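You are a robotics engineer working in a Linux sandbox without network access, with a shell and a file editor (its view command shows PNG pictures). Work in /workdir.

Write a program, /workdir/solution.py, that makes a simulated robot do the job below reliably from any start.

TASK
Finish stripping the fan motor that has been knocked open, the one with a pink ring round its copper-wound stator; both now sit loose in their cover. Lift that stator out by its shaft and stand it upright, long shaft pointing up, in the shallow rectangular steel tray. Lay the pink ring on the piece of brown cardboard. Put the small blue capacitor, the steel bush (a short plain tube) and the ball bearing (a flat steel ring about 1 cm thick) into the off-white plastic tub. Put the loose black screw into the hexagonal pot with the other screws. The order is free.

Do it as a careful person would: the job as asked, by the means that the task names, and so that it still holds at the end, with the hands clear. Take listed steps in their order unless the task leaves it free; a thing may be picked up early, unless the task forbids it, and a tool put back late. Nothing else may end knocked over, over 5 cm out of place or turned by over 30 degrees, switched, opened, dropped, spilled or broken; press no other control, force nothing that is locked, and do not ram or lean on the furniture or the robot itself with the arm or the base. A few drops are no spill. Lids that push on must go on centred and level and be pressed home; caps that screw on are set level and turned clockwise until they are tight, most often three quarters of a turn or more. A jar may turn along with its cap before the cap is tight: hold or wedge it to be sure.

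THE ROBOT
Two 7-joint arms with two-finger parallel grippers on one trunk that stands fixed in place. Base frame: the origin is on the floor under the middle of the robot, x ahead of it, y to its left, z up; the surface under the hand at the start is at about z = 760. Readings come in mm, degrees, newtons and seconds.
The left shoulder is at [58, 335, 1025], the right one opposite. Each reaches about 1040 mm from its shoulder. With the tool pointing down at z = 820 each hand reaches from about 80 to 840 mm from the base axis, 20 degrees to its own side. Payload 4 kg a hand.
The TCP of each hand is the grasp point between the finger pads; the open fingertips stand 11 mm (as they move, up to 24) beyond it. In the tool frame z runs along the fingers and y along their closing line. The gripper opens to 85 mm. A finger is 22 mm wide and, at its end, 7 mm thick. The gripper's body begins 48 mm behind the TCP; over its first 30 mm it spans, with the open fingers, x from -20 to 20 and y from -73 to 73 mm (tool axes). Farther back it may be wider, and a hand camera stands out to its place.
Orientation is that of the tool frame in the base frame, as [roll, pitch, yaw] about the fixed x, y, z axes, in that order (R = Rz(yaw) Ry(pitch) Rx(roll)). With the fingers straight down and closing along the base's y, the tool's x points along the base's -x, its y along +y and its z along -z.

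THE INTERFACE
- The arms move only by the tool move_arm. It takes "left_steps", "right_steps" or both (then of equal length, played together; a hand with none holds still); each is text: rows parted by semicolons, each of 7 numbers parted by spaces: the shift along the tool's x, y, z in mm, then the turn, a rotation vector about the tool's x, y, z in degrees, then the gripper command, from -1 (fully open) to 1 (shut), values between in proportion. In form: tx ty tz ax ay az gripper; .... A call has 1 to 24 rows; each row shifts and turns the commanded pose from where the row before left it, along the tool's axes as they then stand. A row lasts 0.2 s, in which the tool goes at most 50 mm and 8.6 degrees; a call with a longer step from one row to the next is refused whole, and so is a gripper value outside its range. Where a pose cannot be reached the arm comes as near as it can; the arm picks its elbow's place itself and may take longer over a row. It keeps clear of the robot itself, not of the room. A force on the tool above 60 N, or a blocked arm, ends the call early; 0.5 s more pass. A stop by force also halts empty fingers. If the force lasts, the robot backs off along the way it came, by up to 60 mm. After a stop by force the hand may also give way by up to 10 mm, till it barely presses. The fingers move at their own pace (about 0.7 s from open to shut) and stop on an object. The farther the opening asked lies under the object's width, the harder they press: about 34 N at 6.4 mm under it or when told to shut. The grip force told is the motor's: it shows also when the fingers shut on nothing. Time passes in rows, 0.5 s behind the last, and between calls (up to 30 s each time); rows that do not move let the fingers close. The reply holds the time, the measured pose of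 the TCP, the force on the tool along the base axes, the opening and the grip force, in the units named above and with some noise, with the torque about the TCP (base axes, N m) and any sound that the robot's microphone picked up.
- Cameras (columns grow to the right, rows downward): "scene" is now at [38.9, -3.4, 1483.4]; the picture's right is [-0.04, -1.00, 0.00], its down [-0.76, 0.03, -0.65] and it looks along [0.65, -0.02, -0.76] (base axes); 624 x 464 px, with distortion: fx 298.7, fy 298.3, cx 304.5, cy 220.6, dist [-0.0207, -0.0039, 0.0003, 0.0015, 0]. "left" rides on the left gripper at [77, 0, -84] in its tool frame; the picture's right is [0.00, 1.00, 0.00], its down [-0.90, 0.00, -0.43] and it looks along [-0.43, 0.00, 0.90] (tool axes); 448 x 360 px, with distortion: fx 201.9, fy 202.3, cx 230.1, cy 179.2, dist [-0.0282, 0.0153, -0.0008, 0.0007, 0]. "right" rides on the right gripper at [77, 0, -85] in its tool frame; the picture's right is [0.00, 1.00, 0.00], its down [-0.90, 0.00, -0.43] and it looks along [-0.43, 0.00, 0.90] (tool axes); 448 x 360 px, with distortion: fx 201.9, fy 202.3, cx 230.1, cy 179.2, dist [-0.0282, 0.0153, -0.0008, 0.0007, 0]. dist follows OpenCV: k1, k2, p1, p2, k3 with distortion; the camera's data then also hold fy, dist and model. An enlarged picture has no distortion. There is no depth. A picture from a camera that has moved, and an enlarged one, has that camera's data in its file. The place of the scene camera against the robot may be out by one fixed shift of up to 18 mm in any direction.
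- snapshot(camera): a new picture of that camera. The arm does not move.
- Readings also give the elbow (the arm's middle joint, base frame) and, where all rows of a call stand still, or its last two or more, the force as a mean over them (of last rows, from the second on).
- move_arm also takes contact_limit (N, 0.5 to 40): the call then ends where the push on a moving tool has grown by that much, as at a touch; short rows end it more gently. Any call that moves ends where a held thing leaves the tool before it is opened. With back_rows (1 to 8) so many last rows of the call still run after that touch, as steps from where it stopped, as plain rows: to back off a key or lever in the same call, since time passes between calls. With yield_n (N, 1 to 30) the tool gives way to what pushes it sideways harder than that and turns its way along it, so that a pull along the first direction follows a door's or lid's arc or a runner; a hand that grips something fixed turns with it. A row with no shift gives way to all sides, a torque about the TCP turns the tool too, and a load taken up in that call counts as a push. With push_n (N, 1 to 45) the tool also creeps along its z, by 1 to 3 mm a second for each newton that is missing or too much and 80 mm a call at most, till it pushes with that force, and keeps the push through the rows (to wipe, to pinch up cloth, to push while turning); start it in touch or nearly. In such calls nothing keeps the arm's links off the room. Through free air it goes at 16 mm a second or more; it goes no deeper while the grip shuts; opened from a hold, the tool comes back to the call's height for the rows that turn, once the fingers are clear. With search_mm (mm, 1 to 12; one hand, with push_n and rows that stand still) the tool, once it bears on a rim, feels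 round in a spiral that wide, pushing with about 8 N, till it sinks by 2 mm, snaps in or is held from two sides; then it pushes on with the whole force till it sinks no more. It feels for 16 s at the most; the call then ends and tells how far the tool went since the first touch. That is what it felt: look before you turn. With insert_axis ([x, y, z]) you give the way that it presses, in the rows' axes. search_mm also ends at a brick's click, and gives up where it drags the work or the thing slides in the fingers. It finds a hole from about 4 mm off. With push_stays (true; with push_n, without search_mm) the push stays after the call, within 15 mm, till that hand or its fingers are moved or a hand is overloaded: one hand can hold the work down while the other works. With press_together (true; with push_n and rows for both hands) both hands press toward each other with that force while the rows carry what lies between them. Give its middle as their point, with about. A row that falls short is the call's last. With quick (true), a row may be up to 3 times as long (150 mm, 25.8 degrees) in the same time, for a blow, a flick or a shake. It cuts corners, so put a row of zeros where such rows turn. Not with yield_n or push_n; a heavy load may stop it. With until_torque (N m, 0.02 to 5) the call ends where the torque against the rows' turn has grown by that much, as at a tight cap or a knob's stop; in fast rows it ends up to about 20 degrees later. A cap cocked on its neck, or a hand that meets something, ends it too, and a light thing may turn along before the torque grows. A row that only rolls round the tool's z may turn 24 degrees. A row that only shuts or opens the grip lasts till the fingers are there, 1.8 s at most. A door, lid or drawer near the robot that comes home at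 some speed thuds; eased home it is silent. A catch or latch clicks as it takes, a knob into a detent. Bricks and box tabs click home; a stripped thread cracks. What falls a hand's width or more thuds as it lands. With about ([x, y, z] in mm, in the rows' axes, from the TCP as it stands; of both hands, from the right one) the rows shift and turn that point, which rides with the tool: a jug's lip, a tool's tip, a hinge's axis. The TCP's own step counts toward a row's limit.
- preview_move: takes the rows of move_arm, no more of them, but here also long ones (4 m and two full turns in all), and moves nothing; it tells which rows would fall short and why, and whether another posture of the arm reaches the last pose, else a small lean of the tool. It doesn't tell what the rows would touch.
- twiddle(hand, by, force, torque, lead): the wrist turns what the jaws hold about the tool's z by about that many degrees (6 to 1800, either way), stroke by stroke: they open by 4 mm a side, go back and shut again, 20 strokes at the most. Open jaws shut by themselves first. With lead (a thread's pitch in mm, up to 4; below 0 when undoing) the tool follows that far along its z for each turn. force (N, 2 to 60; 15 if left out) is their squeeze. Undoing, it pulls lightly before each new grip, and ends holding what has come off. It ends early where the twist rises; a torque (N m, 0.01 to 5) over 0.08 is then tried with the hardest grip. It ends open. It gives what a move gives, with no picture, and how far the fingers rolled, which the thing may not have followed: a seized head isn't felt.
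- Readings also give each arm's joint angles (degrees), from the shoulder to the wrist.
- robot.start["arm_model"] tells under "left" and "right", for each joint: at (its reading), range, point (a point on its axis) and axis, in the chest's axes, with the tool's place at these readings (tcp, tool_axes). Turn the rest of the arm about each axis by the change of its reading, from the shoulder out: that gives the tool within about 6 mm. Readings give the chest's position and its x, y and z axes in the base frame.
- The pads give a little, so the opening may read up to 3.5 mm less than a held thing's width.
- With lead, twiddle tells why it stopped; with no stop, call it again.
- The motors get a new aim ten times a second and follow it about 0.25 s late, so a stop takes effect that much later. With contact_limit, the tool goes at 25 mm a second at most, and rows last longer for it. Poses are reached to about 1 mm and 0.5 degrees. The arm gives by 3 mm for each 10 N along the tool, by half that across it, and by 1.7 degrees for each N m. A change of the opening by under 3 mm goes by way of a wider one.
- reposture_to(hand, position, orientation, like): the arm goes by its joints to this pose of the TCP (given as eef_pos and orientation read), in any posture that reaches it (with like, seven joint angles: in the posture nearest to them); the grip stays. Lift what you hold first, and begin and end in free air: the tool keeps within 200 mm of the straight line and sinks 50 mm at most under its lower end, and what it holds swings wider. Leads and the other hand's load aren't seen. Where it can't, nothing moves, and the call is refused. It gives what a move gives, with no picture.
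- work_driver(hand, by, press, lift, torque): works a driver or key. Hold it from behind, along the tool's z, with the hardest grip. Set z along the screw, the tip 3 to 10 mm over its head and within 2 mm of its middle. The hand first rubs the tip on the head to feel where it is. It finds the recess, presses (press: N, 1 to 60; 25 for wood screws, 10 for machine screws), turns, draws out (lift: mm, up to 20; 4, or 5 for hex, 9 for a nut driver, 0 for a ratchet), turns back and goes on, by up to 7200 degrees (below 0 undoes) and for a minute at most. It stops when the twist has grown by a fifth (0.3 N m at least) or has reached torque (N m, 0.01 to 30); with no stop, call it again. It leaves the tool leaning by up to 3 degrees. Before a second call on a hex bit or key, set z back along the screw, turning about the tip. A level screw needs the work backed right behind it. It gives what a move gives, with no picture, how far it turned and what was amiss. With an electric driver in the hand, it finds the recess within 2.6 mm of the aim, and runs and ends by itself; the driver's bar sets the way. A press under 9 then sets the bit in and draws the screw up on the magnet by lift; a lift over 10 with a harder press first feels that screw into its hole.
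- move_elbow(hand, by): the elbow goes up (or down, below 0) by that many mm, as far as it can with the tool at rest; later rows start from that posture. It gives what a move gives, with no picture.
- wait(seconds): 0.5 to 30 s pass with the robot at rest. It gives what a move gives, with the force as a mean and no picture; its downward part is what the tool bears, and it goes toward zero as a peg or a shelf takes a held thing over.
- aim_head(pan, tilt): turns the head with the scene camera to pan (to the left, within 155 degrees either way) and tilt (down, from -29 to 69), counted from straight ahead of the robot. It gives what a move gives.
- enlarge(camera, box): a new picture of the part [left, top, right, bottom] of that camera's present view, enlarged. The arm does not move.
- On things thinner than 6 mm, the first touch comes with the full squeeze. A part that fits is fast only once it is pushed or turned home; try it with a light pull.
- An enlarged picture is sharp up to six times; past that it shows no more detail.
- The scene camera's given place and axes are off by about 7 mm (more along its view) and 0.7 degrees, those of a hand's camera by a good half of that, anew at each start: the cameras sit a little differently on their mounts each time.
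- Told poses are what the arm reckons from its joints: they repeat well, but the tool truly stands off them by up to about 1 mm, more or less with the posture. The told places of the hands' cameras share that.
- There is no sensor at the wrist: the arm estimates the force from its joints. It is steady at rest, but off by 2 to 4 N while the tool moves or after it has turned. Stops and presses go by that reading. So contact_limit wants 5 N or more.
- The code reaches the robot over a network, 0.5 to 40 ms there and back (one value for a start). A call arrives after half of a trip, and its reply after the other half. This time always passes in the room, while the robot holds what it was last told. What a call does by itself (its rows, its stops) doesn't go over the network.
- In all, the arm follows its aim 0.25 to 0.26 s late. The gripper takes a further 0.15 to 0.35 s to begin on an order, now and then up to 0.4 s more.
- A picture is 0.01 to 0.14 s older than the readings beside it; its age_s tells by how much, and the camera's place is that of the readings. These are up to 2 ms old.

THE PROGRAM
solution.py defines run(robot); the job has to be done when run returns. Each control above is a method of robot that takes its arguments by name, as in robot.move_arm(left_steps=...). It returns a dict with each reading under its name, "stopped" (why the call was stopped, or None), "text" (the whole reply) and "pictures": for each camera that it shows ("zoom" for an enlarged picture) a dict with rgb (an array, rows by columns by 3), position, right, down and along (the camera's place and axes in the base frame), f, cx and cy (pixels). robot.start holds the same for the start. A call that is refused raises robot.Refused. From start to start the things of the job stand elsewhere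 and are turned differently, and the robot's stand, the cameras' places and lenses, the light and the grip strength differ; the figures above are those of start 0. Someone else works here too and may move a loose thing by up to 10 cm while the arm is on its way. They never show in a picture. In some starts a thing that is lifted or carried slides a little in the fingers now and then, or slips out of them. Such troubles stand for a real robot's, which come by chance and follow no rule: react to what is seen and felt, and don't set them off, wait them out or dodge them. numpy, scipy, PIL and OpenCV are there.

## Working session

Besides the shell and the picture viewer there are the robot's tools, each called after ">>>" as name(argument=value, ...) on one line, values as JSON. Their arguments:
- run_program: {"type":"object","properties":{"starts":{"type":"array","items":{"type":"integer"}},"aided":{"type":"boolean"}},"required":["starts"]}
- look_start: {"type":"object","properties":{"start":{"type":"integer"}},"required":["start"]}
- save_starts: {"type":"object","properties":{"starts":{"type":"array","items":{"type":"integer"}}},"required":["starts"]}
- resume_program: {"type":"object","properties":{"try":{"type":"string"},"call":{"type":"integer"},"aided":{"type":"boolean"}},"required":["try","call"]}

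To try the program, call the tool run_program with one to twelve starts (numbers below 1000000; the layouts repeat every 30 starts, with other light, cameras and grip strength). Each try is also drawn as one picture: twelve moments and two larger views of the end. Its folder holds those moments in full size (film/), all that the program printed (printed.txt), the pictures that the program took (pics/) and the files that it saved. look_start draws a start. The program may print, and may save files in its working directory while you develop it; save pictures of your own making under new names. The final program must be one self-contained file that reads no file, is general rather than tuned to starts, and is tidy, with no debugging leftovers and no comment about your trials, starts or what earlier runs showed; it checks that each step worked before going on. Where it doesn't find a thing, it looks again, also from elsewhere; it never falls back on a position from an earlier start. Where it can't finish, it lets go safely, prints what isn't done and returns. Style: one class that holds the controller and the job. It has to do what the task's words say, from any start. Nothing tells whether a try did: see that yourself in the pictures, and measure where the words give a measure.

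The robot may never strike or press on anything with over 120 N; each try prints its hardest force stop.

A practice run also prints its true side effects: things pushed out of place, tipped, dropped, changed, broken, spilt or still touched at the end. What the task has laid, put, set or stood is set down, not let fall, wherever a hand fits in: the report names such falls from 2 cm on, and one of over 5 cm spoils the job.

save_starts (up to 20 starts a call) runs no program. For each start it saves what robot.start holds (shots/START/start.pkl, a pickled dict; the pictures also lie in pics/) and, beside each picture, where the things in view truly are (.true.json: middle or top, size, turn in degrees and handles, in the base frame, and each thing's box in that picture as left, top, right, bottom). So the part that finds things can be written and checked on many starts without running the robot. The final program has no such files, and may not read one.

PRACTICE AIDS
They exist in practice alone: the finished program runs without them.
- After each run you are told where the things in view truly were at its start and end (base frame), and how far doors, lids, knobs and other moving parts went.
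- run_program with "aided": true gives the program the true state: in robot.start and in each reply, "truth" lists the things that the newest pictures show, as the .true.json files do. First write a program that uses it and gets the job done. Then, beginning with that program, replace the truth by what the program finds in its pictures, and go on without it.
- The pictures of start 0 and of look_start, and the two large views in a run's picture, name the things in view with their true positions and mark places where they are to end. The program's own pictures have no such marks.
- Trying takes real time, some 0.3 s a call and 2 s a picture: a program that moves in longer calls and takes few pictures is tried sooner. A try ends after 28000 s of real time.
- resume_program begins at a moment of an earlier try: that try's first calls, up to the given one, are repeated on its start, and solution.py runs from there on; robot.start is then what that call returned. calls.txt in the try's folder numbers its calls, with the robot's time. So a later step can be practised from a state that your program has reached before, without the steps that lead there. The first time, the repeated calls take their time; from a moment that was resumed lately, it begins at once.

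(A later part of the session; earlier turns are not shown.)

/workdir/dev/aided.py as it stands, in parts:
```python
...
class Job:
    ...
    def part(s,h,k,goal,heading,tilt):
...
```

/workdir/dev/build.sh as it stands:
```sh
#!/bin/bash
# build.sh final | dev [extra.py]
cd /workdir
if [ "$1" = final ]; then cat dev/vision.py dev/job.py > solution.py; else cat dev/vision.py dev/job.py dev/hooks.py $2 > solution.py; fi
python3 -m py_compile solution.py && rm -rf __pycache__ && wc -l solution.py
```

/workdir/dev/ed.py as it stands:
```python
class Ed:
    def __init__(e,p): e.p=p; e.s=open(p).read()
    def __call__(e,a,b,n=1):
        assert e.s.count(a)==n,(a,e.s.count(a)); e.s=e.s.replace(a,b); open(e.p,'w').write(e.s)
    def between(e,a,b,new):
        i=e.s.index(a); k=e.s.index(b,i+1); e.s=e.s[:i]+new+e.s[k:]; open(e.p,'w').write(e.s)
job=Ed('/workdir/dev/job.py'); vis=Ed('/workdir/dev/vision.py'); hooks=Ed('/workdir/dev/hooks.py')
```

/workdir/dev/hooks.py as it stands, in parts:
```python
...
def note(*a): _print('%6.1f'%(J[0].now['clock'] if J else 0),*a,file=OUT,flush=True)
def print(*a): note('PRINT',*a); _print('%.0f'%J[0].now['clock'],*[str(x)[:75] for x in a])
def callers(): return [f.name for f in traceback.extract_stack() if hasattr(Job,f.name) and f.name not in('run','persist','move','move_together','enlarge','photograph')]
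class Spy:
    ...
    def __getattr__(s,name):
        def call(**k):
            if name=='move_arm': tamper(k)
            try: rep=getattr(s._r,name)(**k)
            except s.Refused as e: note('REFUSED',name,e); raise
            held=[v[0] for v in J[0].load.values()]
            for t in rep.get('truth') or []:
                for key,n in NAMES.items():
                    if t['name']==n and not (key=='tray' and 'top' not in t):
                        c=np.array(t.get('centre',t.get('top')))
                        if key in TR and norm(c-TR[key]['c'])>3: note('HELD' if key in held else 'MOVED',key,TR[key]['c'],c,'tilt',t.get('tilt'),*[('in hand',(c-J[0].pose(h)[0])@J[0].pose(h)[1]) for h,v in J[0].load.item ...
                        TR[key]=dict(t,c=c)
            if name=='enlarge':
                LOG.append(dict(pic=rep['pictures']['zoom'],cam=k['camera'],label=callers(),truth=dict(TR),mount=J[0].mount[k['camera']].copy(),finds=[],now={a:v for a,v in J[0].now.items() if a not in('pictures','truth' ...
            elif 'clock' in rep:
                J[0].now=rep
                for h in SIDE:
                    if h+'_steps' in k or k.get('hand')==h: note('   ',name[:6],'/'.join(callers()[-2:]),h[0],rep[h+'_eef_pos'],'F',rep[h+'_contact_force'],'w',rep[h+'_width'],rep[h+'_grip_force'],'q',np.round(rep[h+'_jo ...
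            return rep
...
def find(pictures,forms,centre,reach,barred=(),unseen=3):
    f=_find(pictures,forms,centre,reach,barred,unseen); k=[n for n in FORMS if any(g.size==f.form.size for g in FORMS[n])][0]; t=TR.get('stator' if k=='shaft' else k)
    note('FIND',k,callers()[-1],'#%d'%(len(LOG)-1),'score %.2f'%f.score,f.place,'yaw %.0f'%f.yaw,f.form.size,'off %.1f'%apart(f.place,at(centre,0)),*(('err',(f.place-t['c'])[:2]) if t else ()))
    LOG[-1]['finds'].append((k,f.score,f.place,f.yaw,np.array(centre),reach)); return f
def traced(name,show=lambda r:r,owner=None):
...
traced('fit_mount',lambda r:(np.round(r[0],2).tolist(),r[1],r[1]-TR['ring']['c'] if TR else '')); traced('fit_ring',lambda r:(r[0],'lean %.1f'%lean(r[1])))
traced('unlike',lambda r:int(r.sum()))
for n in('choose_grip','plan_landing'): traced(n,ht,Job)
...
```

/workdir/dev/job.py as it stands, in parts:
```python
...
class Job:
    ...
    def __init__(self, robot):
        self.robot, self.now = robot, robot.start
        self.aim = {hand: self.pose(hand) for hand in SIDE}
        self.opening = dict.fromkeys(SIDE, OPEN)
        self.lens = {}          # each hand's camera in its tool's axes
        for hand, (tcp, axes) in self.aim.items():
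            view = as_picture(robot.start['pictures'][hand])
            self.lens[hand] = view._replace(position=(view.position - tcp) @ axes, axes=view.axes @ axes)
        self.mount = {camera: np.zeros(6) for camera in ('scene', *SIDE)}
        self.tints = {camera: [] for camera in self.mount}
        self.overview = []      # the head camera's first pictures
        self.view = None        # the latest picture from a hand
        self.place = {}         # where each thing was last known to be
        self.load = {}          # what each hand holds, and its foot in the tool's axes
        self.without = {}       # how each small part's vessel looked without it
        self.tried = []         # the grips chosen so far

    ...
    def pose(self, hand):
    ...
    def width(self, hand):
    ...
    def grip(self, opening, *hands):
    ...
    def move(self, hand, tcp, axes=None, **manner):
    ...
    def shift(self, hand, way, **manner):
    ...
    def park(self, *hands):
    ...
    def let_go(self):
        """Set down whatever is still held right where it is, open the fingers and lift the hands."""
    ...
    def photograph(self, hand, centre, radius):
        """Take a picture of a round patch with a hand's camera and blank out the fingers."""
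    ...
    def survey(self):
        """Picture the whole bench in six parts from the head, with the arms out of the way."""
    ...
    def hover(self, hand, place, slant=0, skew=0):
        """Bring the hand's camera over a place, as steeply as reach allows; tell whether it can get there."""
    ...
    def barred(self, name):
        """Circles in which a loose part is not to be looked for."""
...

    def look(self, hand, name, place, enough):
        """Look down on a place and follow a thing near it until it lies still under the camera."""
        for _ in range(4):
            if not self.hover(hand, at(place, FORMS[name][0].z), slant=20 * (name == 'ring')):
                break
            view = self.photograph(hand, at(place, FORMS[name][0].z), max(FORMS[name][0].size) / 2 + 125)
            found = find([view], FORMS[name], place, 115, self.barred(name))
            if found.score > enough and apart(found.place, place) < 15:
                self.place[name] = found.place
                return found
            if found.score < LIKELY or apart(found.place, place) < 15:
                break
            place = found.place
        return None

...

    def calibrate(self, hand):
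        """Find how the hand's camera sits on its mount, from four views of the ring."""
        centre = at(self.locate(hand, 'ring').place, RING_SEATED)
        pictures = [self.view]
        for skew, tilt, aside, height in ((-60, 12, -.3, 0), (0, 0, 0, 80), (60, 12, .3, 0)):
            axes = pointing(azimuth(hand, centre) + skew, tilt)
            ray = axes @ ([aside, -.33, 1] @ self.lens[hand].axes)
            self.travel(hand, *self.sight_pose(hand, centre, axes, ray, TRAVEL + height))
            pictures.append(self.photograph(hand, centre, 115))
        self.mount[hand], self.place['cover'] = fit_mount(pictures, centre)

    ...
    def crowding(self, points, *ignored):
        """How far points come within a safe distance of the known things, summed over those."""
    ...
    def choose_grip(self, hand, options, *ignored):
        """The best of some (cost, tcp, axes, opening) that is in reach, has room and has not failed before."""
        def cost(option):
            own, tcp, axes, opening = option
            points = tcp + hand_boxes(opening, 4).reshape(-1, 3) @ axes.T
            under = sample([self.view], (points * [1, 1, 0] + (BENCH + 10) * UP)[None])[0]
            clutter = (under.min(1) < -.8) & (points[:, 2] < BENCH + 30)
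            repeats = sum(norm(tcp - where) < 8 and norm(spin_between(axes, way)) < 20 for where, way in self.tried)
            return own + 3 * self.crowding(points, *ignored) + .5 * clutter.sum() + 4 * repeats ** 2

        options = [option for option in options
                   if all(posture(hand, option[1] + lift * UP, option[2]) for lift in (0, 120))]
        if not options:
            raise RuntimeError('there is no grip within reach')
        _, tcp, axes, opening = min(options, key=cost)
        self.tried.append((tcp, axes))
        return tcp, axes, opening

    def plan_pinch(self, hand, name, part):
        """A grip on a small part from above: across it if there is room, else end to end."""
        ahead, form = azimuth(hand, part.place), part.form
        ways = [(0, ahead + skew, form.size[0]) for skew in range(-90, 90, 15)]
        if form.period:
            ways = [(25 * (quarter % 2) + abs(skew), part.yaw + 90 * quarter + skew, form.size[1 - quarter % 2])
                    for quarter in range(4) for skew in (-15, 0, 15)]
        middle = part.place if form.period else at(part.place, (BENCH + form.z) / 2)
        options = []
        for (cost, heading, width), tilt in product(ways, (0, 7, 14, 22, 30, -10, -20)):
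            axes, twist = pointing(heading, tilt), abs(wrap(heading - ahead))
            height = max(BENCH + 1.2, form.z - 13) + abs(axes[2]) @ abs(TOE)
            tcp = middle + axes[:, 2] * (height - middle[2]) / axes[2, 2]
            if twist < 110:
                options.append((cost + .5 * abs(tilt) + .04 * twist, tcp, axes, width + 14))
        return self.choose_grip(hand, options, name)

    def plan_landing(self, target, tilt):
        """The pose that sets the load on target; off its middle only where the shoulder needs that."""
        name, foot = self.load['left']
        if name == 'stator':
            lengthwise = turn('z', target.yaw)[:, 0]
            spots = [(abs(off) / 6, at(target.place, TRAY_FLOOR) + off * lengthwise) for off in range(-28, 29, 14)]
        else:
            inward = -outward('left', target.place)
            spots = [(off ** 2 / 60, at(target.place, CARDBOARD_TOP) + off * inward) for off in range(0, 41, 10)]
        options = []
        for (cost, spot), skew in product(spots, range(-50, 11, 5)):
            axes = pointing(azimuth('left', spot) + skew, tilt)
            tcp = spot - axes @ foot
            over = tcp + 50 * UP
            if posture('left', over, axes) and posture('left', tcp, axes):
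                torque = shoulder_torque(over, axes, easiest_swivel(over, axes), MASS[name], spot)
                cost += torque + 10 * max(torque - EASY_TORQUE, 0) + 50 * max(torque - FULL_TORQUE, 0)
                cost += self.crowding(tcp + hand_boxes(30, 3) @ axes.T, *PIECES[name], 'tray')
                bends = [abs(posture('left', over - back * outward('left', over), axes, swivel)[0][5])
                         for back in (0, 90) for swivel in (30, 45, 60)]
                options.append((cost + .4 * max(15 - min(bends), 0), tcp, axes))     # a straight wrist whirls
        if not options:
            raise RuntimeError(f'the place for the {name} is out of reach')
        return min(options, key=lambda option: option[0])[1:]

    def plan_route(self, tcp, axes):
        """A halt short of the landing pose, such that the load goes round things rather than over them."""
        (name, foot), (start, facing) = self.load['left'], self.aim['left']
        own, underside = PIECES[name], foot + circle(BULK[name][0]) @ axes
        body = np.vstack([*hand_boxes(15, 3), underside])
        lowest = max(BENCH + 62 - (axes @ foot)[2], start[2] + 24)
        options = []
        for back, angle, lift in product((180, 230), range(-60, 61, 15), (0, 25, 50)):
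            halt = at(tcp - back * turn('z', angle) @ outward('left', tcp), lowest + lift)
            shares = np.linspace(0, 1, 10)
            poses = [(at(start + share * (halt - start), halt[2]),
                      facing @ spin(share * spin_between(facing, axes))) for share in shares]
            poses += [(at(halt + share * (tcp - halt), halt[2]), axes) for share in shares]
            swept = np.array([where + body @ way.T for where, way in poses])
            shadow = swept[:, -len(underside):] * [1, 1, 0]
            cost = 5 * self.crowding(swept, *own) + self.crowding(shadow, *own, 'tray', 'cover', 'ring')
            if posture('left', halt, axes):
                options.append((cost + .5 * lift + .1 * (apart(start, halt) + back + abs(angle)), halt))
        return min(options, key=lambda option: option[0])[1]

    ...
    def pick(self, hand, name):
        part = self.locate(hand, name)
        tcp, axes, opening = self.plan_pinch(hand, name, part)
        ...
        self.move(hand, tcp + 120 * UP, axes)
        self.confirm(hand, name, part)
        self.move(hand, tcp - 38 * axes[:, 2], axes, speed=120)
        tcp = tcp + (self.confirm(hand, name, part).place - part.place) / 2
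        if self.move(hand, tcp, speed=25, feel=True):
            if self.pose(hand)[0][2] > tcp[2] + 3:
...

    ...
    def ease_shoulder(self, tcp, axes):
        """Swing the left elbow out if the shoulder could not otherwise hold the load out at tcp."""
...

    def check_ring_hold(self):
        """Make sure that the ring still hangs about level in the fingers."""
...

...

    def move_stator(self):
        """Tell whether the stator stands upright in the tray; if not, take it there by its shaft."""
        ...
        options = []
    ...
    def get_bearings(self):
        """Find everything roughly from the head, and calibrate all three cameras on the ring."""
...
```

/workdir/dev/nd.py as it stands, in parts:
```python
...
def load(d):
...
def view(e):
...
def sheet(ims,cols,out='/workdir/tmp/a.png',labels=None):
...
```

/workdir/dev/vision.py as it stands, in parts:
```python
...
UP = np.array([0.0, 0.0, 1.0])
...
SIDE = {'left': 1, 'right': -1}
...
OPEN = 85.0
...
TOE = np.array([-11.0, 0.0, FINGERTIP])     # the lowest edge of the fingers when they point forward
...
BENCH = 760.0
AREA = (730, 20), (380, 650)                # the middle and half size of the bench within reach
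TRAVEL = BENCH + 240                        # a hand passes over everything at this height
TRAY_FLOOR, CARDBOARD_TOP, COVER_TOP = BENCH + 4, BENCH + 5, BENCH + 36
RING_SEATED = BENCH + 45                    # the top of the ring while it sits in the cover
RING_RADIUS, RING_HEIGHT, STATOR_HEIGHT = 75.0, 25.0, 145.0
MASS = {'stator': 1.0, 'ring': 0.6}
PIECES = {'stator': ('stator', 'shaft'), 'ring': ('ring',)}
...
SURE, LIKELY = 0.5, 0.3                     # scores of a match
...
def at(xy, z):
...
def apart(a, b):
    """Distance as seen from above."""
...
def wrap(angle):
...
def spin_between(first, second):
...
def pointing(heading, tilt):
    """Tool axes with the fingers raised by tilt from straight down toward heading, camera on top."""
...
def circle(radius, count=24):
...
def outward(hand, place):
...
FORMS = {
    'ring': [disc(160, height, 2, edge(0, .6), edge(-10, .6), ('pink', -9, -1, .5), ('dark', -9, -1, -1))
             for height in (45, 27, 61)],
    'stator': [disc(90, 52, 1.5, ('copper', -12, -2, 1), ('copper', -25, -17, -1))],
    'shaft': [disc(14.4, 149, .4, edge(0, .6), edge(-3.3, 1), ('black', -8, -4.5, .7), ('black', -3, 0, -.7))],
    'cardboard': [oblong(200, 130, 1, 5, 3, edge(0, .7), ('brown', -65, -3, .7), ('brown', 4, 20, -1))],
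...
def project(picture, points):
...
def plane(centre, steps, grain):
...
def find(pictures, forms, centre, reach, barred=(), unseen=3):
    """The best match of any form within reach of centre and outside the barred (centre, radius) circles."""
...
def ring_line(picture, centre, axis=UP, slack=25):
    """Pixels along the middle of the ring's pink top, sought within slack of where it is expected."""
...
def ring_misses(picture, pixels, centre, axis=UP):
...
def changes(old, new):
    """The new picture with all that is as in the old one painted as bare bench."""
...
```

```bash
cd /workdir; f(){ awk -v a=$2 -v b=$3 '$1>a && $1<b' runs/016_start$1/trace.txt | grep -v '^ *[0-9.]*     ' | grep -E "$4|CHOOSE" | cut -c1-120; }; f 15 155 275 bush | grep -v PRINT| head -16; echo; f 16 290 335 capacitor | grep -v PRINT | head -10; echo; f 16 112 150 screw | head -9; echo; f 32 92 160 screw | head -14
cat > dev/pv.py <<'EOF'
exec(open('/workdir/dev/nd.py').read())
ims=[];lab=[];C={}
for a in sys.argv[2:]:
    d,i=a.split(':'); L=C.get(d) or C.setdefault(d,load('/workdir/runs/'+d)); e=L[int(i)]; p=view(e); im=e['rgb'].copy()
    if e['finds']:
        k,s,pl=e['finds'][0][:3]; t=e['truth'].get('stator' if k=='shaft' else k); c=at(t['c'],pl[2]) if t else pl
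        r=max(FORMS[k][0].size)/2+float(sys.argv[1]); q=project(p,c+circle(r)); lo=np.maximum(q.min(0),0).astype(int); hi=q.max(0).astype(int)
        cv2.circle(im,tuple(project(p,pl).astype(int).tolist()),3,(255,0,0),-1); im2=im[lo[1]:hi[1],lo[0]:hi[0]]; im=im2 if min(im2.shape[:2])>10 else im
    k=260/max(im.shape[:2]); ims.append(cv2.resize(im,None,fx=k,fy=k,interpolation=cv2.INTER_AREA)); lab.append(a[4:])
sheet(ims,min(len(ims),6),labels=lab)
EOF
```

```text
 156.3 HELD bush [466. 202. 770.] [467. 202. 877.] tilt 0 ('in hand', array([-19. ,  -0.3, -82.6]))
 158.4 INJECT bush 1
 158.4 HELD bush [467. 202. 877.] [467. 195. 775.] tilt 90 ('in hand', array([ 24.1,  -1.1, 122.2]))
 169.8 FIND bush look #31 score 0.56 [469.7 193.4 776. ] yaw 112 (20, 32) off 72.7 err [ 2.7 -1.6]
 171.6 FIND bush look #32 score 0.43 [468.1 195.6 776. ] yaw 109 (20, 32) off 2.7 err [1.1 0.6]
 174.5 FIND bush hints #38 score 0.49 [457.1 189.  776. ] yaw 113 (20, 32) off 321.0 err [-9.9 -6. ]
 180.7 FIND bush look #39 score 0.44 [468. 196. 776.] yaw 109 (20, 32) off 13.0 err [1. 1.]
 180.7 CHOOSE_GRIP (array([468.7, 193.9, 788.3]), array([180. ,  10. , -70.7]), 46) 0.0s
 184.8 FIND bush glance #40 score 0.50 [470.8 197.6 776. ] yaw 24 (20, 32) off 3.2 err [3.8 2.6]
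 186.7 FIND bush glance #41 score 0.40 [470.4 184.7 776. ] yaw 106 (20, 32) off 11.5 err [  3.4 -10.3]
 194.1 FIND bush look #43 score 0.43 [467.9 195.3 776. ] yaw 109 (20, 32) off 0.6 err [0.9 0.3]
 197.1 FIND bush hints #49 score 0.49 [457.3 189.  776. ] yaw 114 (20, 32) off 320.8 err [-9.7 -6. ]
 202.9 FIND bush look #50 score 0.43 [468.  195.3 776. ] yaw 110 (20, 32) off 12.4 err [1.  0.3]
 202.9 CHOOSE_GRIP (array([468.7, 193.3, 788.3]), array([180.,  10., -70.]), 46) 0.0s
 206.9 FIND bush glance #51 score 0.46 [470.8 197.6 776. ] yaw 22 (20, 32) off 3.5 err [3.8 2.6]
 208.9 FIND bush glance #52 score 0.39 [470.3 184.8 776. ] yaw 105 (20, 32) off 10.8 err [  3.3 -10.2]

 290.4 INJECT capacitor 5
 290.4 HELD capacitor [674. 272. 886.] [526. 326. 770.] tilt 162 ('in hand', array([  36.2, -153.3,  130.2]))
 302.6 FIND capacitor look #62 score 0.79 [525.3 325.5 770. ] yaw 38 (33, 20) off 41.5 err [-0.7 -0.5]
 304.1 FIND capacitor look #63 score 0.82 [524.6 324.8 770. ] yaw 38 (33, 20) off 1.0 err [-1.4 -1.2]
 304.1 CHOOSE_GRIP (array([529.5, 328.7, 787.2]), array([180. ,  20. ,  38.4]), 34) 0.0s
 308.0 FIND capacitor glance #64 score 0.73 [523.2 323.4 770. ] yaw 39 (33, 20) off 1.9 err [-2.8 -2.6]
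 309.9 FIND capacitor glance #65 score 0.63 [516.8 317.8 770. ] yaw 39 (33, 20) off 10.5 err [-9.2 -8.2]
 317.4 FIND capacitor look #67 score 0.82 [525.1 324.9 770. ] yaw 39 (33, 20) off 0.5 err [-0.9 -1.1]
 317.4 CHOOSE_GRIP (array([530. , 328.8, 787.2]), array([180. ,  20. ,  38.6]), 34) 0.0s
 321.6 FIND capacitor glance #68 score 0.73 [523.  323.2 770. ] yaw 39 (33, 20) off 2.7 err [-3.  -2.8]

 113.4 INJECT screw 2
 113.4 HELD screw [ 408. -363.  832.] [ 477. -211.  763.] tilt 119 ('in hand', array([162.4,  23.9,  89.5]))
 125.8 FIND screw look #25 score 0.56 [ 479.2 -210.6  764. ] yaw 190 (24, 10) off 27.4 err [2.2 0.4]
 127.6 FIND screw look #26 score 0.54 [ 479.6 -210.5  764. ] yaw 190 (24, 10) off 0.4 err [2.6 0.5]
 127.6 CHOOSE_GRIP (array([ 479.6, -210.5,  784.9]), array([180. ,   0. ,  10.3]), 24) 0.0s
 131.4 FIND screw glance #27 score 0.55 [ 479.1 -210.2  764. ] yaw 190 (24, 10) off 0.6 err [2.1 0.8]
 133.3 FIND screw glance #28 score 0.47 [ 479.5 -209.8  764. ] yaw 190 (24, 10) off 0.7 err [2.5 1.2]
 135.1 PRINT the fingers met something beside the screw
 142.5 FIND screw look #30 score 0.53 [ 479.1 -210.5  764. ] yaw 190 (24, 10) off 0.5 err [2.1 0.5]

 104.6 FIND screw look #19 score 0.42 [570.7 -62.2 764. ] yaw 340 (24, 10) off 72.8 err [-3.3  1.8]
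 106.6 FIND screw look #20 score 0.46 [ 615.2 -169.1  764. ] yaw 47 (24, 10) off 115.9 err [  41.2 -105.1]
 108.6 FIND screw look #21 score 0.49 [ 617.  -170.7  764. ] yaw 42 (24, 10) off 2.4 err [  43.  -106.7]
 112.0 FIND screw hints #27 score 0.37 [ 731.5 -125.9  764. ] yaw 330 (24, 10) off 145.9 err [157.5 -61.9]
 121.1 FIND screw look #28 score 0.42 [ 657.5 -133.   764. ] yaw 44 (24, 10) off 74.3 err [ 83.5 -69. ]
 123.7 FIND screw look #29 score 0.52 [ 617.  -170.6  764. ] yaw 40 (24, 10) off 55.3 err [  43.  -106.6]
 125.5 FIND screw look #30 score 0.47 [ 617.3 -170.7  764. ] yaw 42 (24, 10) off 0.3 err [  43.3 -106.7]
 125.5 CHOOSE_GRIP (array([ 617.3, -170.7,  784.9]), array([180. ,   0. ,  42.3]), 24) 0.0s
 130.0 FIND screw glance #31 score 0.49 [ 616.3 -171.3  764. ] yaw 42 (24, 10) off 1.1 err [  42.3 -107.3]
 132.0 FIND screw glance #32 score 0.12 [ 632.3 -153.2  764. ] yaw 221 (24, 10) off 23.1 err [ 58.3 -89.2]
 132.0 PRINT the screw is no longer where it was
 140.4 FIND screw look #34 score 0.48 [ 617.2 -170.2  764. ] yaw 43 (24, 10) off 0.5 err [  43.2 -106.2]
 144.4 FIND screw hints #40 score 0.36 [ 617.9 -286.8  764. ] yaw 331 (24, 10) off 326.6 err [  43.9 -222.8]
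 153.4 FIND screw look #41 score 0.11 [ 653.7 -212.2  764. ] yaw 21 (24, 10) off 82.7 err [  79.7 -148.2]
```

```bash
cd /workdir; python3 dev/pv.py 45 016_start15:32 016_start15:40 016_start15:41 016_start16:64 016_start16:65 016_start16:26 016_start16:28 016_start32:19 016_start32:21 016_start32:28
```

```text
(no output)
```

View /workdir/tmp/a.png

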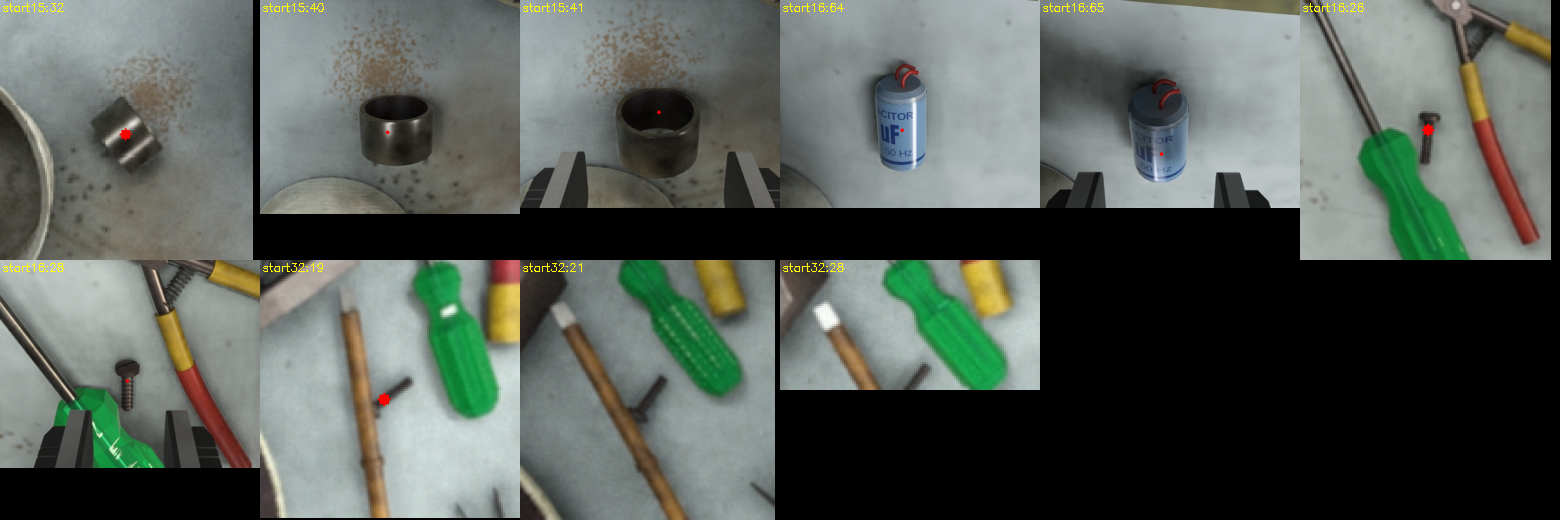

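```bash
cd /workdir; cat > dev/st_slip.py <<'EOF'
import sys,glob,re
for d in sorted(sum([glob.glob(a) for a in sys.argv[1:]],[])):
    L=open(d+'/trace.txt').read().splitlines()
    for i,l in enumerate(L):
        if 'PRINT' in l and re.search('left the|droop|slid',l):
            k=max(n for n in range(i) if 'close_on' in L[n]); seg=L[k:i+1]
            if any('INJECT' in x for x in seg): continue
            print(d[5:],l[13:50],'| +%.1fs'%(float(l.split()[0])-float(L[k].split()[0])),'|',' '.join(re.sub(r'\s+',' ',re.search(r'HELD (\w+ \[.*?\] \[.*?\] tilt \S+)',x).group(1)) for x in seg if 'HELD' in x)[-170:])
EOF
python3 dev/st_slip.py 'runs/01[236]_*'; grep -h -B1 'droops' runs/016_start19/trace.txt | cut -c1-150;  grep -h -A2 'INJECT ring' runs/016_start19/trace.txt | cut -c1-120; grep -h -A1 -E 'INJECT (ring|stator)' runs/016_*/trace.txt | grep HELD | cut -c1-70
```

```text
012_start7 bearing: stopped in row 8 (left hand) | +2.3s | bearing [469. 149. 765.] [471. 153. 765.] tilt 0
013_start10 bearing: stopped in row 1 (left hand) | +2.8s | 
013_start10 the ring droops in the fingers | +5.9s | ring [503. -22. 808.] [503. -21. 830.] tilt 3 ring [503. -21. 830.] [715. 161. 816.] tilt 15
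013_start6 stopped in row 1 (right hand): the he | +4.7s | ring [449. 30. 792.] [449. 30. 816.] tilt 0 ring [449. 30. 816.] [449. 78. 812.] tilt 4
016_start32 the load has left the fingers | +2.1s | 
016_start32 the load has left the fingers | +2.6s | bearing [670. 382. 765.] [672. 395. 765.] tilt 0
 503.9     move_a move_ring/carry l [543.0, 205.9, 843.4] F [0.1, -2.3, -3.4] w 9.6 25.2 q [-46  54 -59 120  69   7  -2] Ez 1274 
 503.9 PRINT the ring droops in the fingers
 497.7 INJECT ring 0
 501.2     move_a move_ring/carry l [378.7, 51.7, 839.8] F [-0.9, -0.8, -1.2] w 10.1 25.7 q [ -7  38 -32 138  47 -22  10
 501.2 HELD ring [454.  68. 808.] [602. 245. 791.] tilt 14 ('in hand', array([-122.7, -269.1,  -46.1]))
 281.3 HELD stator [451.  30. 895.] [448.  27. 837.] tilt 0 ('in hand'
 435.1 HELD ring [450.  69. 808.] [450.  65. 808.] tilt 4 ('in hand', 
 381.3 HELD stator [449. -19. 895.] [526. 119. 839.] tilt 21 ('in hand
 316.2 HELD stator [450. -20. 894.] [531. 108. 840.] tilt 23 ('in hand
 468.3 HELD ring [453.  19. 828.] [548. 112. 783.] tilt 9 ('in hand', 
 288.5 HELD stator [450.  30. 895.] [536. 171. 837.] tilt 18 ('in hand
 457.0 HELD stator [450.  30. 895.] [543. 167. 832.] tilt 0 ('in hand'
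 590.5 HELD ring [450.  65. 834.] [524. 167. 791.] tilt 14 ('in hand',
```

```bash
cd /workdir; awk '$1>238 && $1<290' runs/016_start32/trace.txt | grep -E 'pick|close_on|deliver|PRINT|HELD|MOVED|INJ' | cut -c1-110 | head -24; awk '$1>128 && $1<134' runs/013_start10/trace.txt | cut -c1-110;  awk '$1>130 && $1<135' runs/012_start7/trace.txt | cut -c1-110; for d in runs/01[236]_*; do echo -n "${d#*start}:$(grep -m2 close_on $d/trace.txt | tail -1 | sed -E 's/.* w (\S+) (\S+).*/\2/') "; done
```

```text
 238.5     move_a stow/pick l [669.6, 382.2, 822.7] F [1.5, 4.4, 0.8] w 49.1 0.1 q [-23  60 -42  65  39  69 -2
 240.7     move_a stow/pick l [670.7, 382.4, 785.4] F [1.0, -0.4, 1.1] w 49.1 0.1 q [-22  62 -41  66  40  65 -
 242.1     move_a close_on/grip l [670.7, 382.3, 785.4] F [1.0, -1.2, 0.6] w 32.4 30.8 q [-22  62 -41  66  40 
 244.2     move_a stow/deliver l [670.6, 382.3, 887.9] F [0.5, -0.4, 0.9] w 0.0 24.9 q [-22  55 -44  60  36  7
 244.2 PRINT the load has left the fingers
 254.3     move_a pick/grip l [611.8, 378.1, 999.9] F [-1.3, -1.3, 0.3] w 49.1 0.1 q [-33  36 -50  80  32  66 
 256.3     move_a stow/pick l [669.4, 381.7, 904.7] F [-0.9, -1.5, 1.2] w 49.1 0.0 q [-24  56 -50  58  40  80 
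 258.2     move_a stow/pick l [669.2, 382.4, 823.0] F [0.7, -0.7, 0.1] w 49.1 0.0 q [-25  62 -48  64  44  71  
 260.4     move_a stow/pick l [670.1, 381.8, 784.3] F [0.3, -0.4, 0.4] w 49.1 0.0 q [-24  64 -46  66  45  67  
 262.2     move_a close_on/grip l [670.2, 382.1, 784.6] F [0.4, -0.7, -0.2] w 34.5 29.8 q [-24  64 -46  66  45
 262.2 HELD bearing [670. 382. 765.] [672. 395. 765.] tilt 0 ('in hand', array([ -3.9, -12.5,  19.6]))
 264.8     move_a stow/deliver l [669.9, 381.1, 899.6] F [0.0, -0.2, -1.4] w 0.0 24.7 q [-24  56 -50  59  41  
 264.8 PRINT the load has left the fingers
 275.0     move_a pick/grip l [611.3, 376.9, 1000.0] F [-1.6, 0.5, -0.9] w 49.1 0.0 q [-34  36 -51  80  33  66
 276.6     move_a stow/pick l [671.0, 395.7, 904.7] F [-1.8, 0.4, 0.6] w 49.1 0.0 q [-23  55 -43  58  34  79 -
 278.4     move_a stow/pick l [670.4, 396.4, 822.8] F [-2.1, 0.0, -0.5] w 49.1 0.1 q [-24  60 -41  64  38  69 
 280.6     move_a stow/pick l [670.8, 396.3, 785.6] F [2.5, 1.1, 0.0] w 49.1 0.1 q [-24  63 -41  65  40  66 -2
 282.4     move_a close_on/grip l [670.8, 396.2, 785.8] F [2.1, 0.7, 0.2] w 34.1 30.6 q [-24  63 -41  65  40  
 282.4 HELD bearing [672. 396. 765.] [673. 396. 880.] tilt 0 ('in hand', array([  2.3,   0.1, -94.2]))
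 284.6     move_a stow/deliver l [671.8, 396.6, 900.0] F [0.6, -1.0, -0.2] w 34.1 30.4 q [-24  55 -44  58  36 
 284.6 HELD bearing [673. 396. 880.] [461. 302. 880.] tilt 17 ('in hand', array([-219.9,   71. ,   19.4]))
 287.1     move_a stow/deliver l [464.1, 306.6, 899.7] F [2.7, -1.0, -0.6] w 34.1 31.1 q [-34  38 -43  97  11 
 287.1 HELD bearing [461. 302. 880.] [455. 294. 850.] tilt 17 ('in hand', array([-0.2, -0.3, 52.1]))
 288.7     move_a stow/deliver l [458.3, 298.8, 869.6] F [1.0, -0.2, 0.4] w 34.1 30.8 q [-32  40 -42 100  12  
 128.7     move_a close_on/grip l [630.3, 118.6, 784.8] F [0.0, -0.5, 0.2] w 34.8 21.4 q [  1  63 -44  67  43 
 130.8     move_a stow/deliver l [629.4, 117.3, 899.6] F [0.6, 0.7, -1.3] w 0.0 15.2 q [  1  55 -48  60  38  7
 131.5     move_a stow/deliver l [629.6, 117.3, 899.7] F [0.1, 0.6, -0.4] w 0.0 15.4 q [  2  55 -47  60  38  7
 131.5 PRINT bearing: stopped in row 1 (left hand): the held thing left the tool; the commanded pose is now th
 132.6     move_a let_go/grip l [629.5, 117.4, 899.5] F [0.4, 1.0, 0.1] w 7.9 0.0 q [  2  55 -47  60  38  78 -
 130.4     move_a stow/pick l [469.1, 148.7, 785.2] F [-0.8, 2.4, -0.2] w 49.0 0.1 q [ -7  51 -50 104  51  50 
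 132.3     move_a close_on/grip l [469.1, 148.8, 785.4] F [-0.7, 2.4, -0.8] w 35.0 21.5 q [ -7  51 -50 104  51
 132.3 HELD bearing [469. 149. 765.] [471. 153. 765.] tilt 0 ('in hand', array([ 0. , -4.6, 20.4]))
 134.6     move_a stow/deliver l [469.3, 148.9, 898.6] F [-0.1, 1.8, -1.7] w 0.0 17.2 q [-12  42 -60  98  40  
 134.6 PRINT bearing: stopped in row 8 (left hand): the held thing left the tool; the commanded pose is now th
0:34.0 4:40.1 7:21.5 1:26.9 10:21.4 11:21.7 12:42.7 13:27.7 17:26.0 2:23.1 3:24.1 5:21.6 6:30.9 8:30.0 9:31.0 14:22.4 15:38.5 16:22.2 18:36.5 19:25.3 32:30.8 
```

```bash
cd /workdir; cat > dev/x_lift.py <<'EOF'
def script(j):
    j.get_bearings(); j.park('right'); res=[]
    for n in ['bearing']*12:
        j.tried=[]
        try:
            j.grip(OPEN,'left'); j.pick('left',n); p=j.aim['left'][0].copy(); w=j.width('left'); z=j.pose('left')[0][2]
            j.move('left',p+115*UP,speed=100); w2=j.width('left'); j.move('left',p+20*UP,speed=100); j.move('left',p+UP,speed=40); j.load.clear(); j.grip(w+14,'left')
            res.append('%.1f/%.1f/%.1f'%(z,w,w2))
        except RuntimeError as e:
            res.append('X%.1f/%.1f'%(z,w) if 'left' in str(e) else 'M'); j.let_go()
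    _print(*res)
EOF
dev/build.sh dev dev/x_lift.py
```

```text
1089 solution.py
```

>>> run_program(starts=[11,7], aided=true)

```text
start 11: the program ran to its end; ended at 316 s after 211 calls; force stops 0; side effects: none; picture: runs/017_start11/film.png
truly, at the start (base frame, mm): burnt fan stator middle [450.0, 30.0, 837.0], turned -90.0 degrees; parts tray top [854.0, 420.0, 764.0], turned -119.0 degrees; old fan rotor ring middle [450.0, 30.0, 792.0], turned -90.0 degrees; cardboard piece middle [866.0, 109.0, 762.0], turned 20.0 degrees; old capacitor middle [625.0, 312.0, 770.0], turned 65.0 degrees; plastic tub middle [443.0, 361.0, 803.0], turned -158.0 degrees; steel bush middle [551.0, 299.0, 770.0], turned 91.0 degrees; ball bearing middle [492.0, 217.0, 765.0], turned 26.0 degrees; thick cover screw middle [469.0, -288.0, 765.0], turned -110.0 degrees; hexagonal pot middle [607.0, 35.0, 780.0], turned -84.0 degrees; rewound fan bottom cover middle [450.0, 30.0, 778.0], turned -90.0 degrees; long screwdriver middle [502.0, -112.0, 773.0], turned 41.0 degrees; slot insulating paper middle [600.0, 412.0, 760.0], its own corners [[555.0, 427.0, 760.0], [595.0, 364.0, 760.0], [646.0, 397.0, 760.0], [605.0, 460.0, 760.0]], 100% lying open; thin screwdriver middle [629.0, 124.0, 766.0], turned 37.0 degrees; long-nose pliers handle middle [493.0, -182.0, 764.0], turned to 24.0 degrees (shut 0.0, open 24.0); leather wallet middle [572.0, 512.0, 774.0], turned -104.0 degrees
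truly, at the end (base frame, mm): burnt fan stator middle [450.0, 30.0, 837.0], turned -90.0 degrees; parts tray top [854.0, 420.0, 764.0], turned -119.0 degrees; old fan rotor ring middle [450.0, 30.0, 792.0], turned -90.0 degrees; cardboard piece middle [866.0, 109.0, 762.0], turned 20.0 degrees; old capacitor middle [625.0, 312.0, 770.0], turned 65.0 degrees; plastic tub middle [443.0, 361.0, 803.0], turned -158.0 degrees; steel bush middle [551.0, 299.0, 770.0], turned 91.0 degrees; ball bearing middle [494.0, 214.0, 765.0], turned 16.0 degrees; thick cover screw middle [469.0, -288.0, 765.0], turned -110.0 degrees; hexagonal pot middle [607.0, 35.0, 780.0], turned -84.0 degrees; thin screwdriver middle [629.0, 124.0, 766.0], turned 37.0 degrees; rewound fan bottom cover middle [450.0, 30.0, 778.0], turned -90.0 degrees; slot insulating paper middle [600.0, 412.0, 760.0], its own corners [[555.0, 427.0, 760.0], [595.0, 364.0, 760.0], [646.0, 397.0, 760.0], [605.0, 460.0, 760.0]], 100% lying open; leather wallet middle [572.0, 512.0, 774.0], turned -104.0 degrees; short screwdriver middle [625.0, -52.0, 770.0], turned 52.0 degrees; combination pliers handle middle [680.0, -58.0, 767.0], turned to 0.0 degrees (shut 0.0, open 32.0)
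truly, parts that move: long-nose pliers handle turns from 0 (shut) to 24 (open) degrees: 24 at the start, 24 to 24 on the way, 24 at the end; combination pliers handle turns from 0 (shut) to 32 (open) degrees: 0 at the start, 0 to 0 on the way, 0 at the end
785.0/34.7/34.7 785.0/34.7/34.7 785.2/34.7/34.7 784.0/34.7/34.7 785.1/34.7/34.7 785.2/34.7/34.7 785.7/34.4/34.4 785.0/34.4/34.4 785.3/34.4/34.4 784.7/34.4/34.4 785.3/34.1/34.1 784.4/34.1/34.1
real 450

start 7: the program ran to its end; ended at 338 s after 203 calls; force stops 0; side effects: none; picture: runs/017_start7/film.png
truly, at the start (base frame, mm): burnt fan stator middle [450.0, -20.0, 837.0], turned -90.0 degrees; parts tray top [844.0, 402.0, 764.0], turned -141.0 degrees; old fan rotor ring middle [450.0, -20.0, 792.0], turned -90.0 degrees; cardboard piece middle [888.0, 105.0, 762.0], turned 106.0 degrees; old capacitor middle [750.0, 236.0, 770.0], turned -130.0 degrees; plastic tub middle [432.0, 295.0, 803.0], turned 14.0 degrees; steel bush middle [593.0, 275.0, 770.0], turned 10.0 degrees; ball bearing middle [469.0, 150.0, 765.0], turned -74.0 degrees; thick cover screw middle [469.0, -338.0, 765.0], turned -110.0 degrees; hexagonal pot middle [607.0, -15.0, 780.0], turned -84.0 degrees; rewound fan bottom cover middle [450.0, -20.0, 778.0], turned -90.0 degrees; slot insulating paper middle [600.0, 362.0, 760.0], its own corners [[555.0, 377.0, 760.0], [595.0, 314.0, 760.0], [646.0, 347.0, 760.0], [605.0, 410.0, 760.0]], 100% lying open; leather wallet middle [572.0, 462.0, 774.0], turned -104.0 degrees; long screwdriver middle [502.0, -162.0, 773.0], turned 41.0 degrees; long-nose pliers handle middle [493.0, -232.0, 764.0], turned to 24.0 degrees (shut 0.0, open 24.0); short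 screwdriver middle [625.0, -102.0, 770.0], turned 52.0 degrees
truly, at the end (base frame, mm): burnt fan stator middle [450.0, -20.0, 837.0], turned -90.0 degrees; parts tray top [844.0, 402.0, 764.0], turned -141.0 degrees; old fan rotor ring middle [450.0, -20.0, 792.0], turned -90.0 degrees; cardboard piece middle [888.0, 105.0, 762.0], turned 106.0 degrees; old capacitor middle [750.0, 236.0, 770.0], turned -130.0 degrees; plastic tub middle [432.0, 295.0, 803.0], turned 14.0 degrees; steel bush middle [593.0, 275.0, 770.0], turned 10.0 degrees; ball bearing middle [489.0, 96.0, 765.0], turned -93.0 degrees; thick cover screw middle [469.0, -338.0, 765.0], turned -110.0 degrees; hexagonal pot middle [607.0, -15.0, 780.0], turned -84.0 degrees; rewound fan bottom cover middle [450.0, -20.0, 778.0], turned -90.0 degrees; thin screwdriver middle [629.0, 74.0, 766.0], turned 37.0 degrees; short screwdriver middle [625.0, -102.0, 770.0], turned 52.0 degrees; combination pliers handle middle [680.0, -108.0, 767.0], turned to 0.0 degrees (shut 0.0, open 32.0); slot insulating paper middle [600.0, 362.0, 760.0], its own corners [[555.0, 377.0, 760.0], [595.0, 314.0, 760.0], [646.0, 347.0, 760.0], [605.0, 410.0, 760.0]], 100% lying open; combination pliers middle [699.0, -114.0, 767.0], turned 36.0 degrees
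truly, parts that move: long-nose pliers handle turns from 0 (shut) to 24 (open) degrees: 24 at the start, 24 to 24 on the way, 24 at the end; winder crank turns from 0 (shut) to 360 (open) degrees: 0 at the start, 0 to 0 on the way, 0 at the end; combination pliers handle turns from 0 (shut) to 32 (open) degrees: 0 at the start, 0 to 0 on the way, 0 at the end
M 786.6/35.0/35.0 786.4/32.3/32.3 786.4/32.3/32.3 X786.0/32.3 785.6/34.6/34.6 X784.7/33.4 784.8/35.0/35.0 X784.6/35.0 785.2/34.6/34.6 784.7/34.6/34.6 785.8/34.6/34.6
real 471
```

```bash
cd /workdir; python3 - <<'EOF'
exec(open('/workdir/dev/ed.py').read())
job.between("    def look(self","    def calibrate(",'''    def look(self, hand, name, place, reach, enough):
        """Look down on a place and follow a thing near it until it lies still under the camera."""
        form = FORMS[name][0]
        for reach in (reach, 45, 45):
            if not self.hover(hand, at(place, form.z), slant=20 * (name == 'ring')):
                break
            view = self.photograph(hand, at(place, form.z), max(form.size) / 2 + 125)
            found = find([view], FORMS[name], place, reach, self.barred(name))
            if found.score > enough and apart(found.place, place) < 15:
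                self.place[name] = found.place
                return found
            if found.score < LIKELY or apart(found.place, place) < 15:
                break
            place = found.place
        return None

    def hints(self, name):
        """Where to look, how widely, and the score that will do: the last place, what is new, all round."""
        last = self.place[name]
        yield last, 115, SURE
        pictures = self.survey()
        news = [changes(*pair) for pair in zip(self.overview, pictures)]
        for views, reach, enough in ((news, 35, LIKELY), (pictures, 115, SURE)):
            found = find(views, FORMS[name], *AREA, self.barred(name))
            if found.score > LIKELY:
                yield found.place, reach, enough
        grid = plane(at(AREA[0], BENCH) - [110, 0, 0], (1, 3), 170).reshape(-1, 3)
        for place in sorted(grid, key=lambda each: apart(each, last)):
            yield place, 115, SURE

    def locate(self, hand, name):
        for place, reach, enough in self.hints(name):
            found = SIDE[hand] * place[1] > -250 and self.look(hand, name, place, reach, enough)
            if found:
                return found
        raise LookupError(f'the {name} is nowhere to be seen')

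    def glance(self, hand, known, reach):
        """Find a known thing once more without moving, though the hand may hide half of it."""
        view = self.photograph(hand, known.place, max(known.form.size) / 2 + reach + 20)
        return find([view], [known.form], known.place, reach, unseen=.7)

    def confirm(self, hand, name, known, slack=8):
        found = self.glance(hand, known, slack + 10)
        if found.score < LIKELY - .1 or apart(found.place, known.place) > slack:
            raise RuntimeError(f'the {name} is no longer where it was')

''')
job("""            repeats = sum(norm(tcp - where) < 8 and norm(spin_between(axes, way)) < 20 for where, way in self.tried)
            return own + 3 * self.crowding(points, *ignored) + .5 * clutter.sum() + 4 * repeats ** 2
""","""            repeats = sum(norm(tcp - where) < 20 and abs(axes[:, 1] @ line) > .85 for where, line in self.tried)
            return own + 3 * self.crowding(points, *ignored) + 1.5 * clutter.sum() + 14 * repeats
""")
job("self.tried.append((tcp, axes))","self.tried.append((tcp, axes[:, 1]))")
job("# the grips chosen so far","# the place and the closing line of each grip so far")
job.between("        ways = [(0, ahead","    def plan_landing(",'''        ways = [(0, ahead + skew, 0, form.size[0]) for skew in range(-90, 90, 15)]
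        if form.period:
            ways = [(25 * (quarter % 2) + abs(skew) + abs(aside), part.yaw + 90 * quarter + skew, aside,
                     form.size[1 - quarter % 2])
                    for quarter, skew, aside in product(range(4), (-15, 0, 15), (-7, 0, 7))]
        middle = part.place if form.period else at(part.place, (BENCH + form.z) / 2)
        options = []
        for (cost, heading, aside, width), tilt in product(ways, (0, 7, 14, 22, 30, -10, -20)):
            axes, twist = pointing(heading, tilt), abs(wrap(heading - ahead))
            height = max(BENCH + 1.2, form.z - 13) + abs(axes[2]) @ abs(TOE)
            tcp = middle + aside * pointing(heading, 0)[:, 0] + axes[:, 2] * (height - middle[2]) / axes[2, 2]
            if twist < 110:
                options.append((cost + .5 * abs(tilt) + .04 * twist, tcp, axes, width + 14))
        return self.choose_grip(hand, options, name)

''')
job("""        self.confirm(hand, name, part)
        self.move(hand, tcp - 38 * axes[:, 2], axes, speed=120)
        tcp = tcp + (self.confirm(hand, name, part).place - part.place) / 2
""","""        self.confirm(hand, name, part)
        self.move(hand, tcp - 38 * axes[:, 2], axes, speed=120)
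        self.confirm(hand, name, part, slack=14)
""")
job.between("    def check_ring_hold(","    def move_stator(",'''    def check_hold(self, tilt):
        """Look how the load hangs in the fingers: allow for a slide of the shaft, but not for a droop."""
        (name, foot), (tcp, axes) = self.load['left'], self.pose('left')
        axis = axes @ pointing(0, tilt)[2]
        top = tcp + axes @ foot + HEIGHT[name] * axis
        view = self.photograph('left', top, 120 if name == 'ring' else 40)
        if name == 'ring':
            misses = abs(ring_misses(view, ring_line(view, top, axis, slack=45), top, axis))
            if len(misses) < 8 or np.percentile(misses, 80) > 22:
                raise RuntimeError('the ring droops in the fingers')
            return
        ends = [top - slide * axis for slide in range(0, 25, 4)]
        found = max((find([view], [FORMS['shaft'][0]._replace(z=end[2])], end, 4, unseen=.3) for end in ends),
                    key=lambda match: match.score)
        if found.score < LIKELY:
            raise RuntimeError('the shaft has slid too far through the fingers')
        self.load['left'] = name, foot + (found.place - top)[2] * axis @ axes

    def carry(self, goal, target, tilt):
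        """Lift what the left hand holds, take it to the goal and set it down there."""
        (name, foot), (tcp, axes) = self.load['left'], self.pose('left')
        self.shift('left', max(CARRY - (tcp + axes @ foot)[2], 25) * UP, speed=40)
        self.check_hold(tilt)
        tcp, axes = self.plan_landing(target, tilt)
        halt = self.plan_route(tcp, axes)
        self.move('left', at(self.aim['left'][0], halt[2]), speed=60)
        self.move('left', halt, axes, speed=130)
        self.check_hold(tilt)
        for _ in range(4):
            found = self.glance('left', target, 110)
            if found.score < LIKELY or apart(found.place, target.place) < 35:     # so flat a view is rough
                break
            target, self.place[goal] = found, found.place
        tcp, axes = self.plan_landing(target, tilt)
        self.move('left', tcp - 90 * outward('left', tcp) + max(halt[2] - tcp[2], 60) * UP, axes, speed=100)
        self.ease_shoulder(tcp + 50 * UP, axes)
        self.move('left', tcp + 50 * UP, axes, speed=80)
        self.move('left', tcp + 32 * UP, axes, speed=50)
        if not self.move('left', tcp - 16 * UP, speed=10, feel=True):
            raise RuntimeError(f'the {name} did not touch down')
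        del self.load['left']
        self.place[name] = target.place
        self.grip(self.width('left') + 18, 'left')
        self.shift('left', -70 * axes[:, 2] if name == 'stator' else 45 * UP, speed=80)
        self.shift('left', 30 * UP - 100 * outward('left', tcp))

''')
job("max(BENCH + 62 - (axes @ foot)[2], start[2] + 24)","max(CARRY - (axes @ foot)[2], start[2])")
job("STATOR_HEIGHT","HEIGHT['stator']"); job("RING_HEIGHT","HEIGHT['ring']",2)
vis("RING_RADIUS, RING_HEIGHT, STATOR_HEIGHT = 75.0, 25.0, 145.0\n","RING_RADIUS = 75.0\nHEIGHT = {'stator': 145.0, 'ring': 25.0}\n")
vis("TRAY_FLOOR, CARDBOARD","CARRY = BENCH + 70                          # the underside of the stator or the ring on its way\nTRAY_FLOOR, CARDBOARD")
hooks("""            held=[v[0]""","""            if 'clock' in rep and 'left_eef_pos' in rep: J[0].now=rep
            held=[v[0]""")
hooks("traced('unlike'","_rm=ring_misses\ndef ring_misses(*a):\n    r=_rm(*a)\n    if sys._getframe(1).f_code.co_name=='check_hold': note('DROOP',len(r),'%.1f'%np.percentile(abs(r),80) if len(r) else '','tilt',TR.get('ring',{}).get('tilt'))\n    return r\ntraced('unlike'")
hooks("    note('FIND',k,","    if callers()[-1]!='check_hold' or f.score>.3: note('FIND',k,")
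EOF
cat > dev/x_lift.py <<'EOF'
def script(j):
    j.get_bearings(); res=[]
    def inhand(h,n): t,a=j.pose(h); return (TR[n]['c']-t)@a
    for n in ['screw']*6+['bush']*5+['capacitor']*5:
        j.tried=[]; h='right' if n=='screw' else 'left'; j.park(*[x for x in SIDE if x!=h])
        try:
            j.grip(OPEN,h); j.pick(h,n); p=j.aim[h][0].copy(); w=j.width(h); a=inhand(h,n); H=67 if n=='screw' else 115; k=0
            for k,q in enumerate(([0,0,H],[0,90,H],[0,0,H],[0,0,30])): j.move(h,p+q,speed=100)
            d=inhand(h,n)-a; j.move(h,p+UP,speed=25,feel=True); j.load.clear(); j.grip(w+14,h); res.append(n[:2]+'%.0f'%norm(d))
        except RuntimeError as e:
            res.append(n[:2]+('X%d'%k if 'left the' in str(e) else 'M')); j.let_go()
        except LookupError: res.append('lost')
    def carry(goal,target,tilt):
        p=j.aim['left'][0].copy(); a=inhand('left','stator'); f=j.load['left'][1]
        j.move('left',p+66*UP,speed=40); j.check_hold(tilt); d1=inhand('left','stator')-a
        for q in ([0,0,96],[0,0,66],[0,0,96],[0,0,66]): j.move('left',p+q,speed=20)
        j.check_hold(tilt); res.append('st%.0f,%.0f/%.0f'%(norm(d1),norm(inhand('left','stator')-a),norm(j.load['left'][1]-f))); j.let_go()
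    j.carry=carry
    for _ in range(6):
        j.tried=[]
        try: j.move_stator()
        except RuntimeError as e: res.append('st:'+str(e)[4:22]); j.let_go()
    _print(*res)
EOF
dev/build.sh dev dev/x_lift.py
```

```text
1120 solution.py
```

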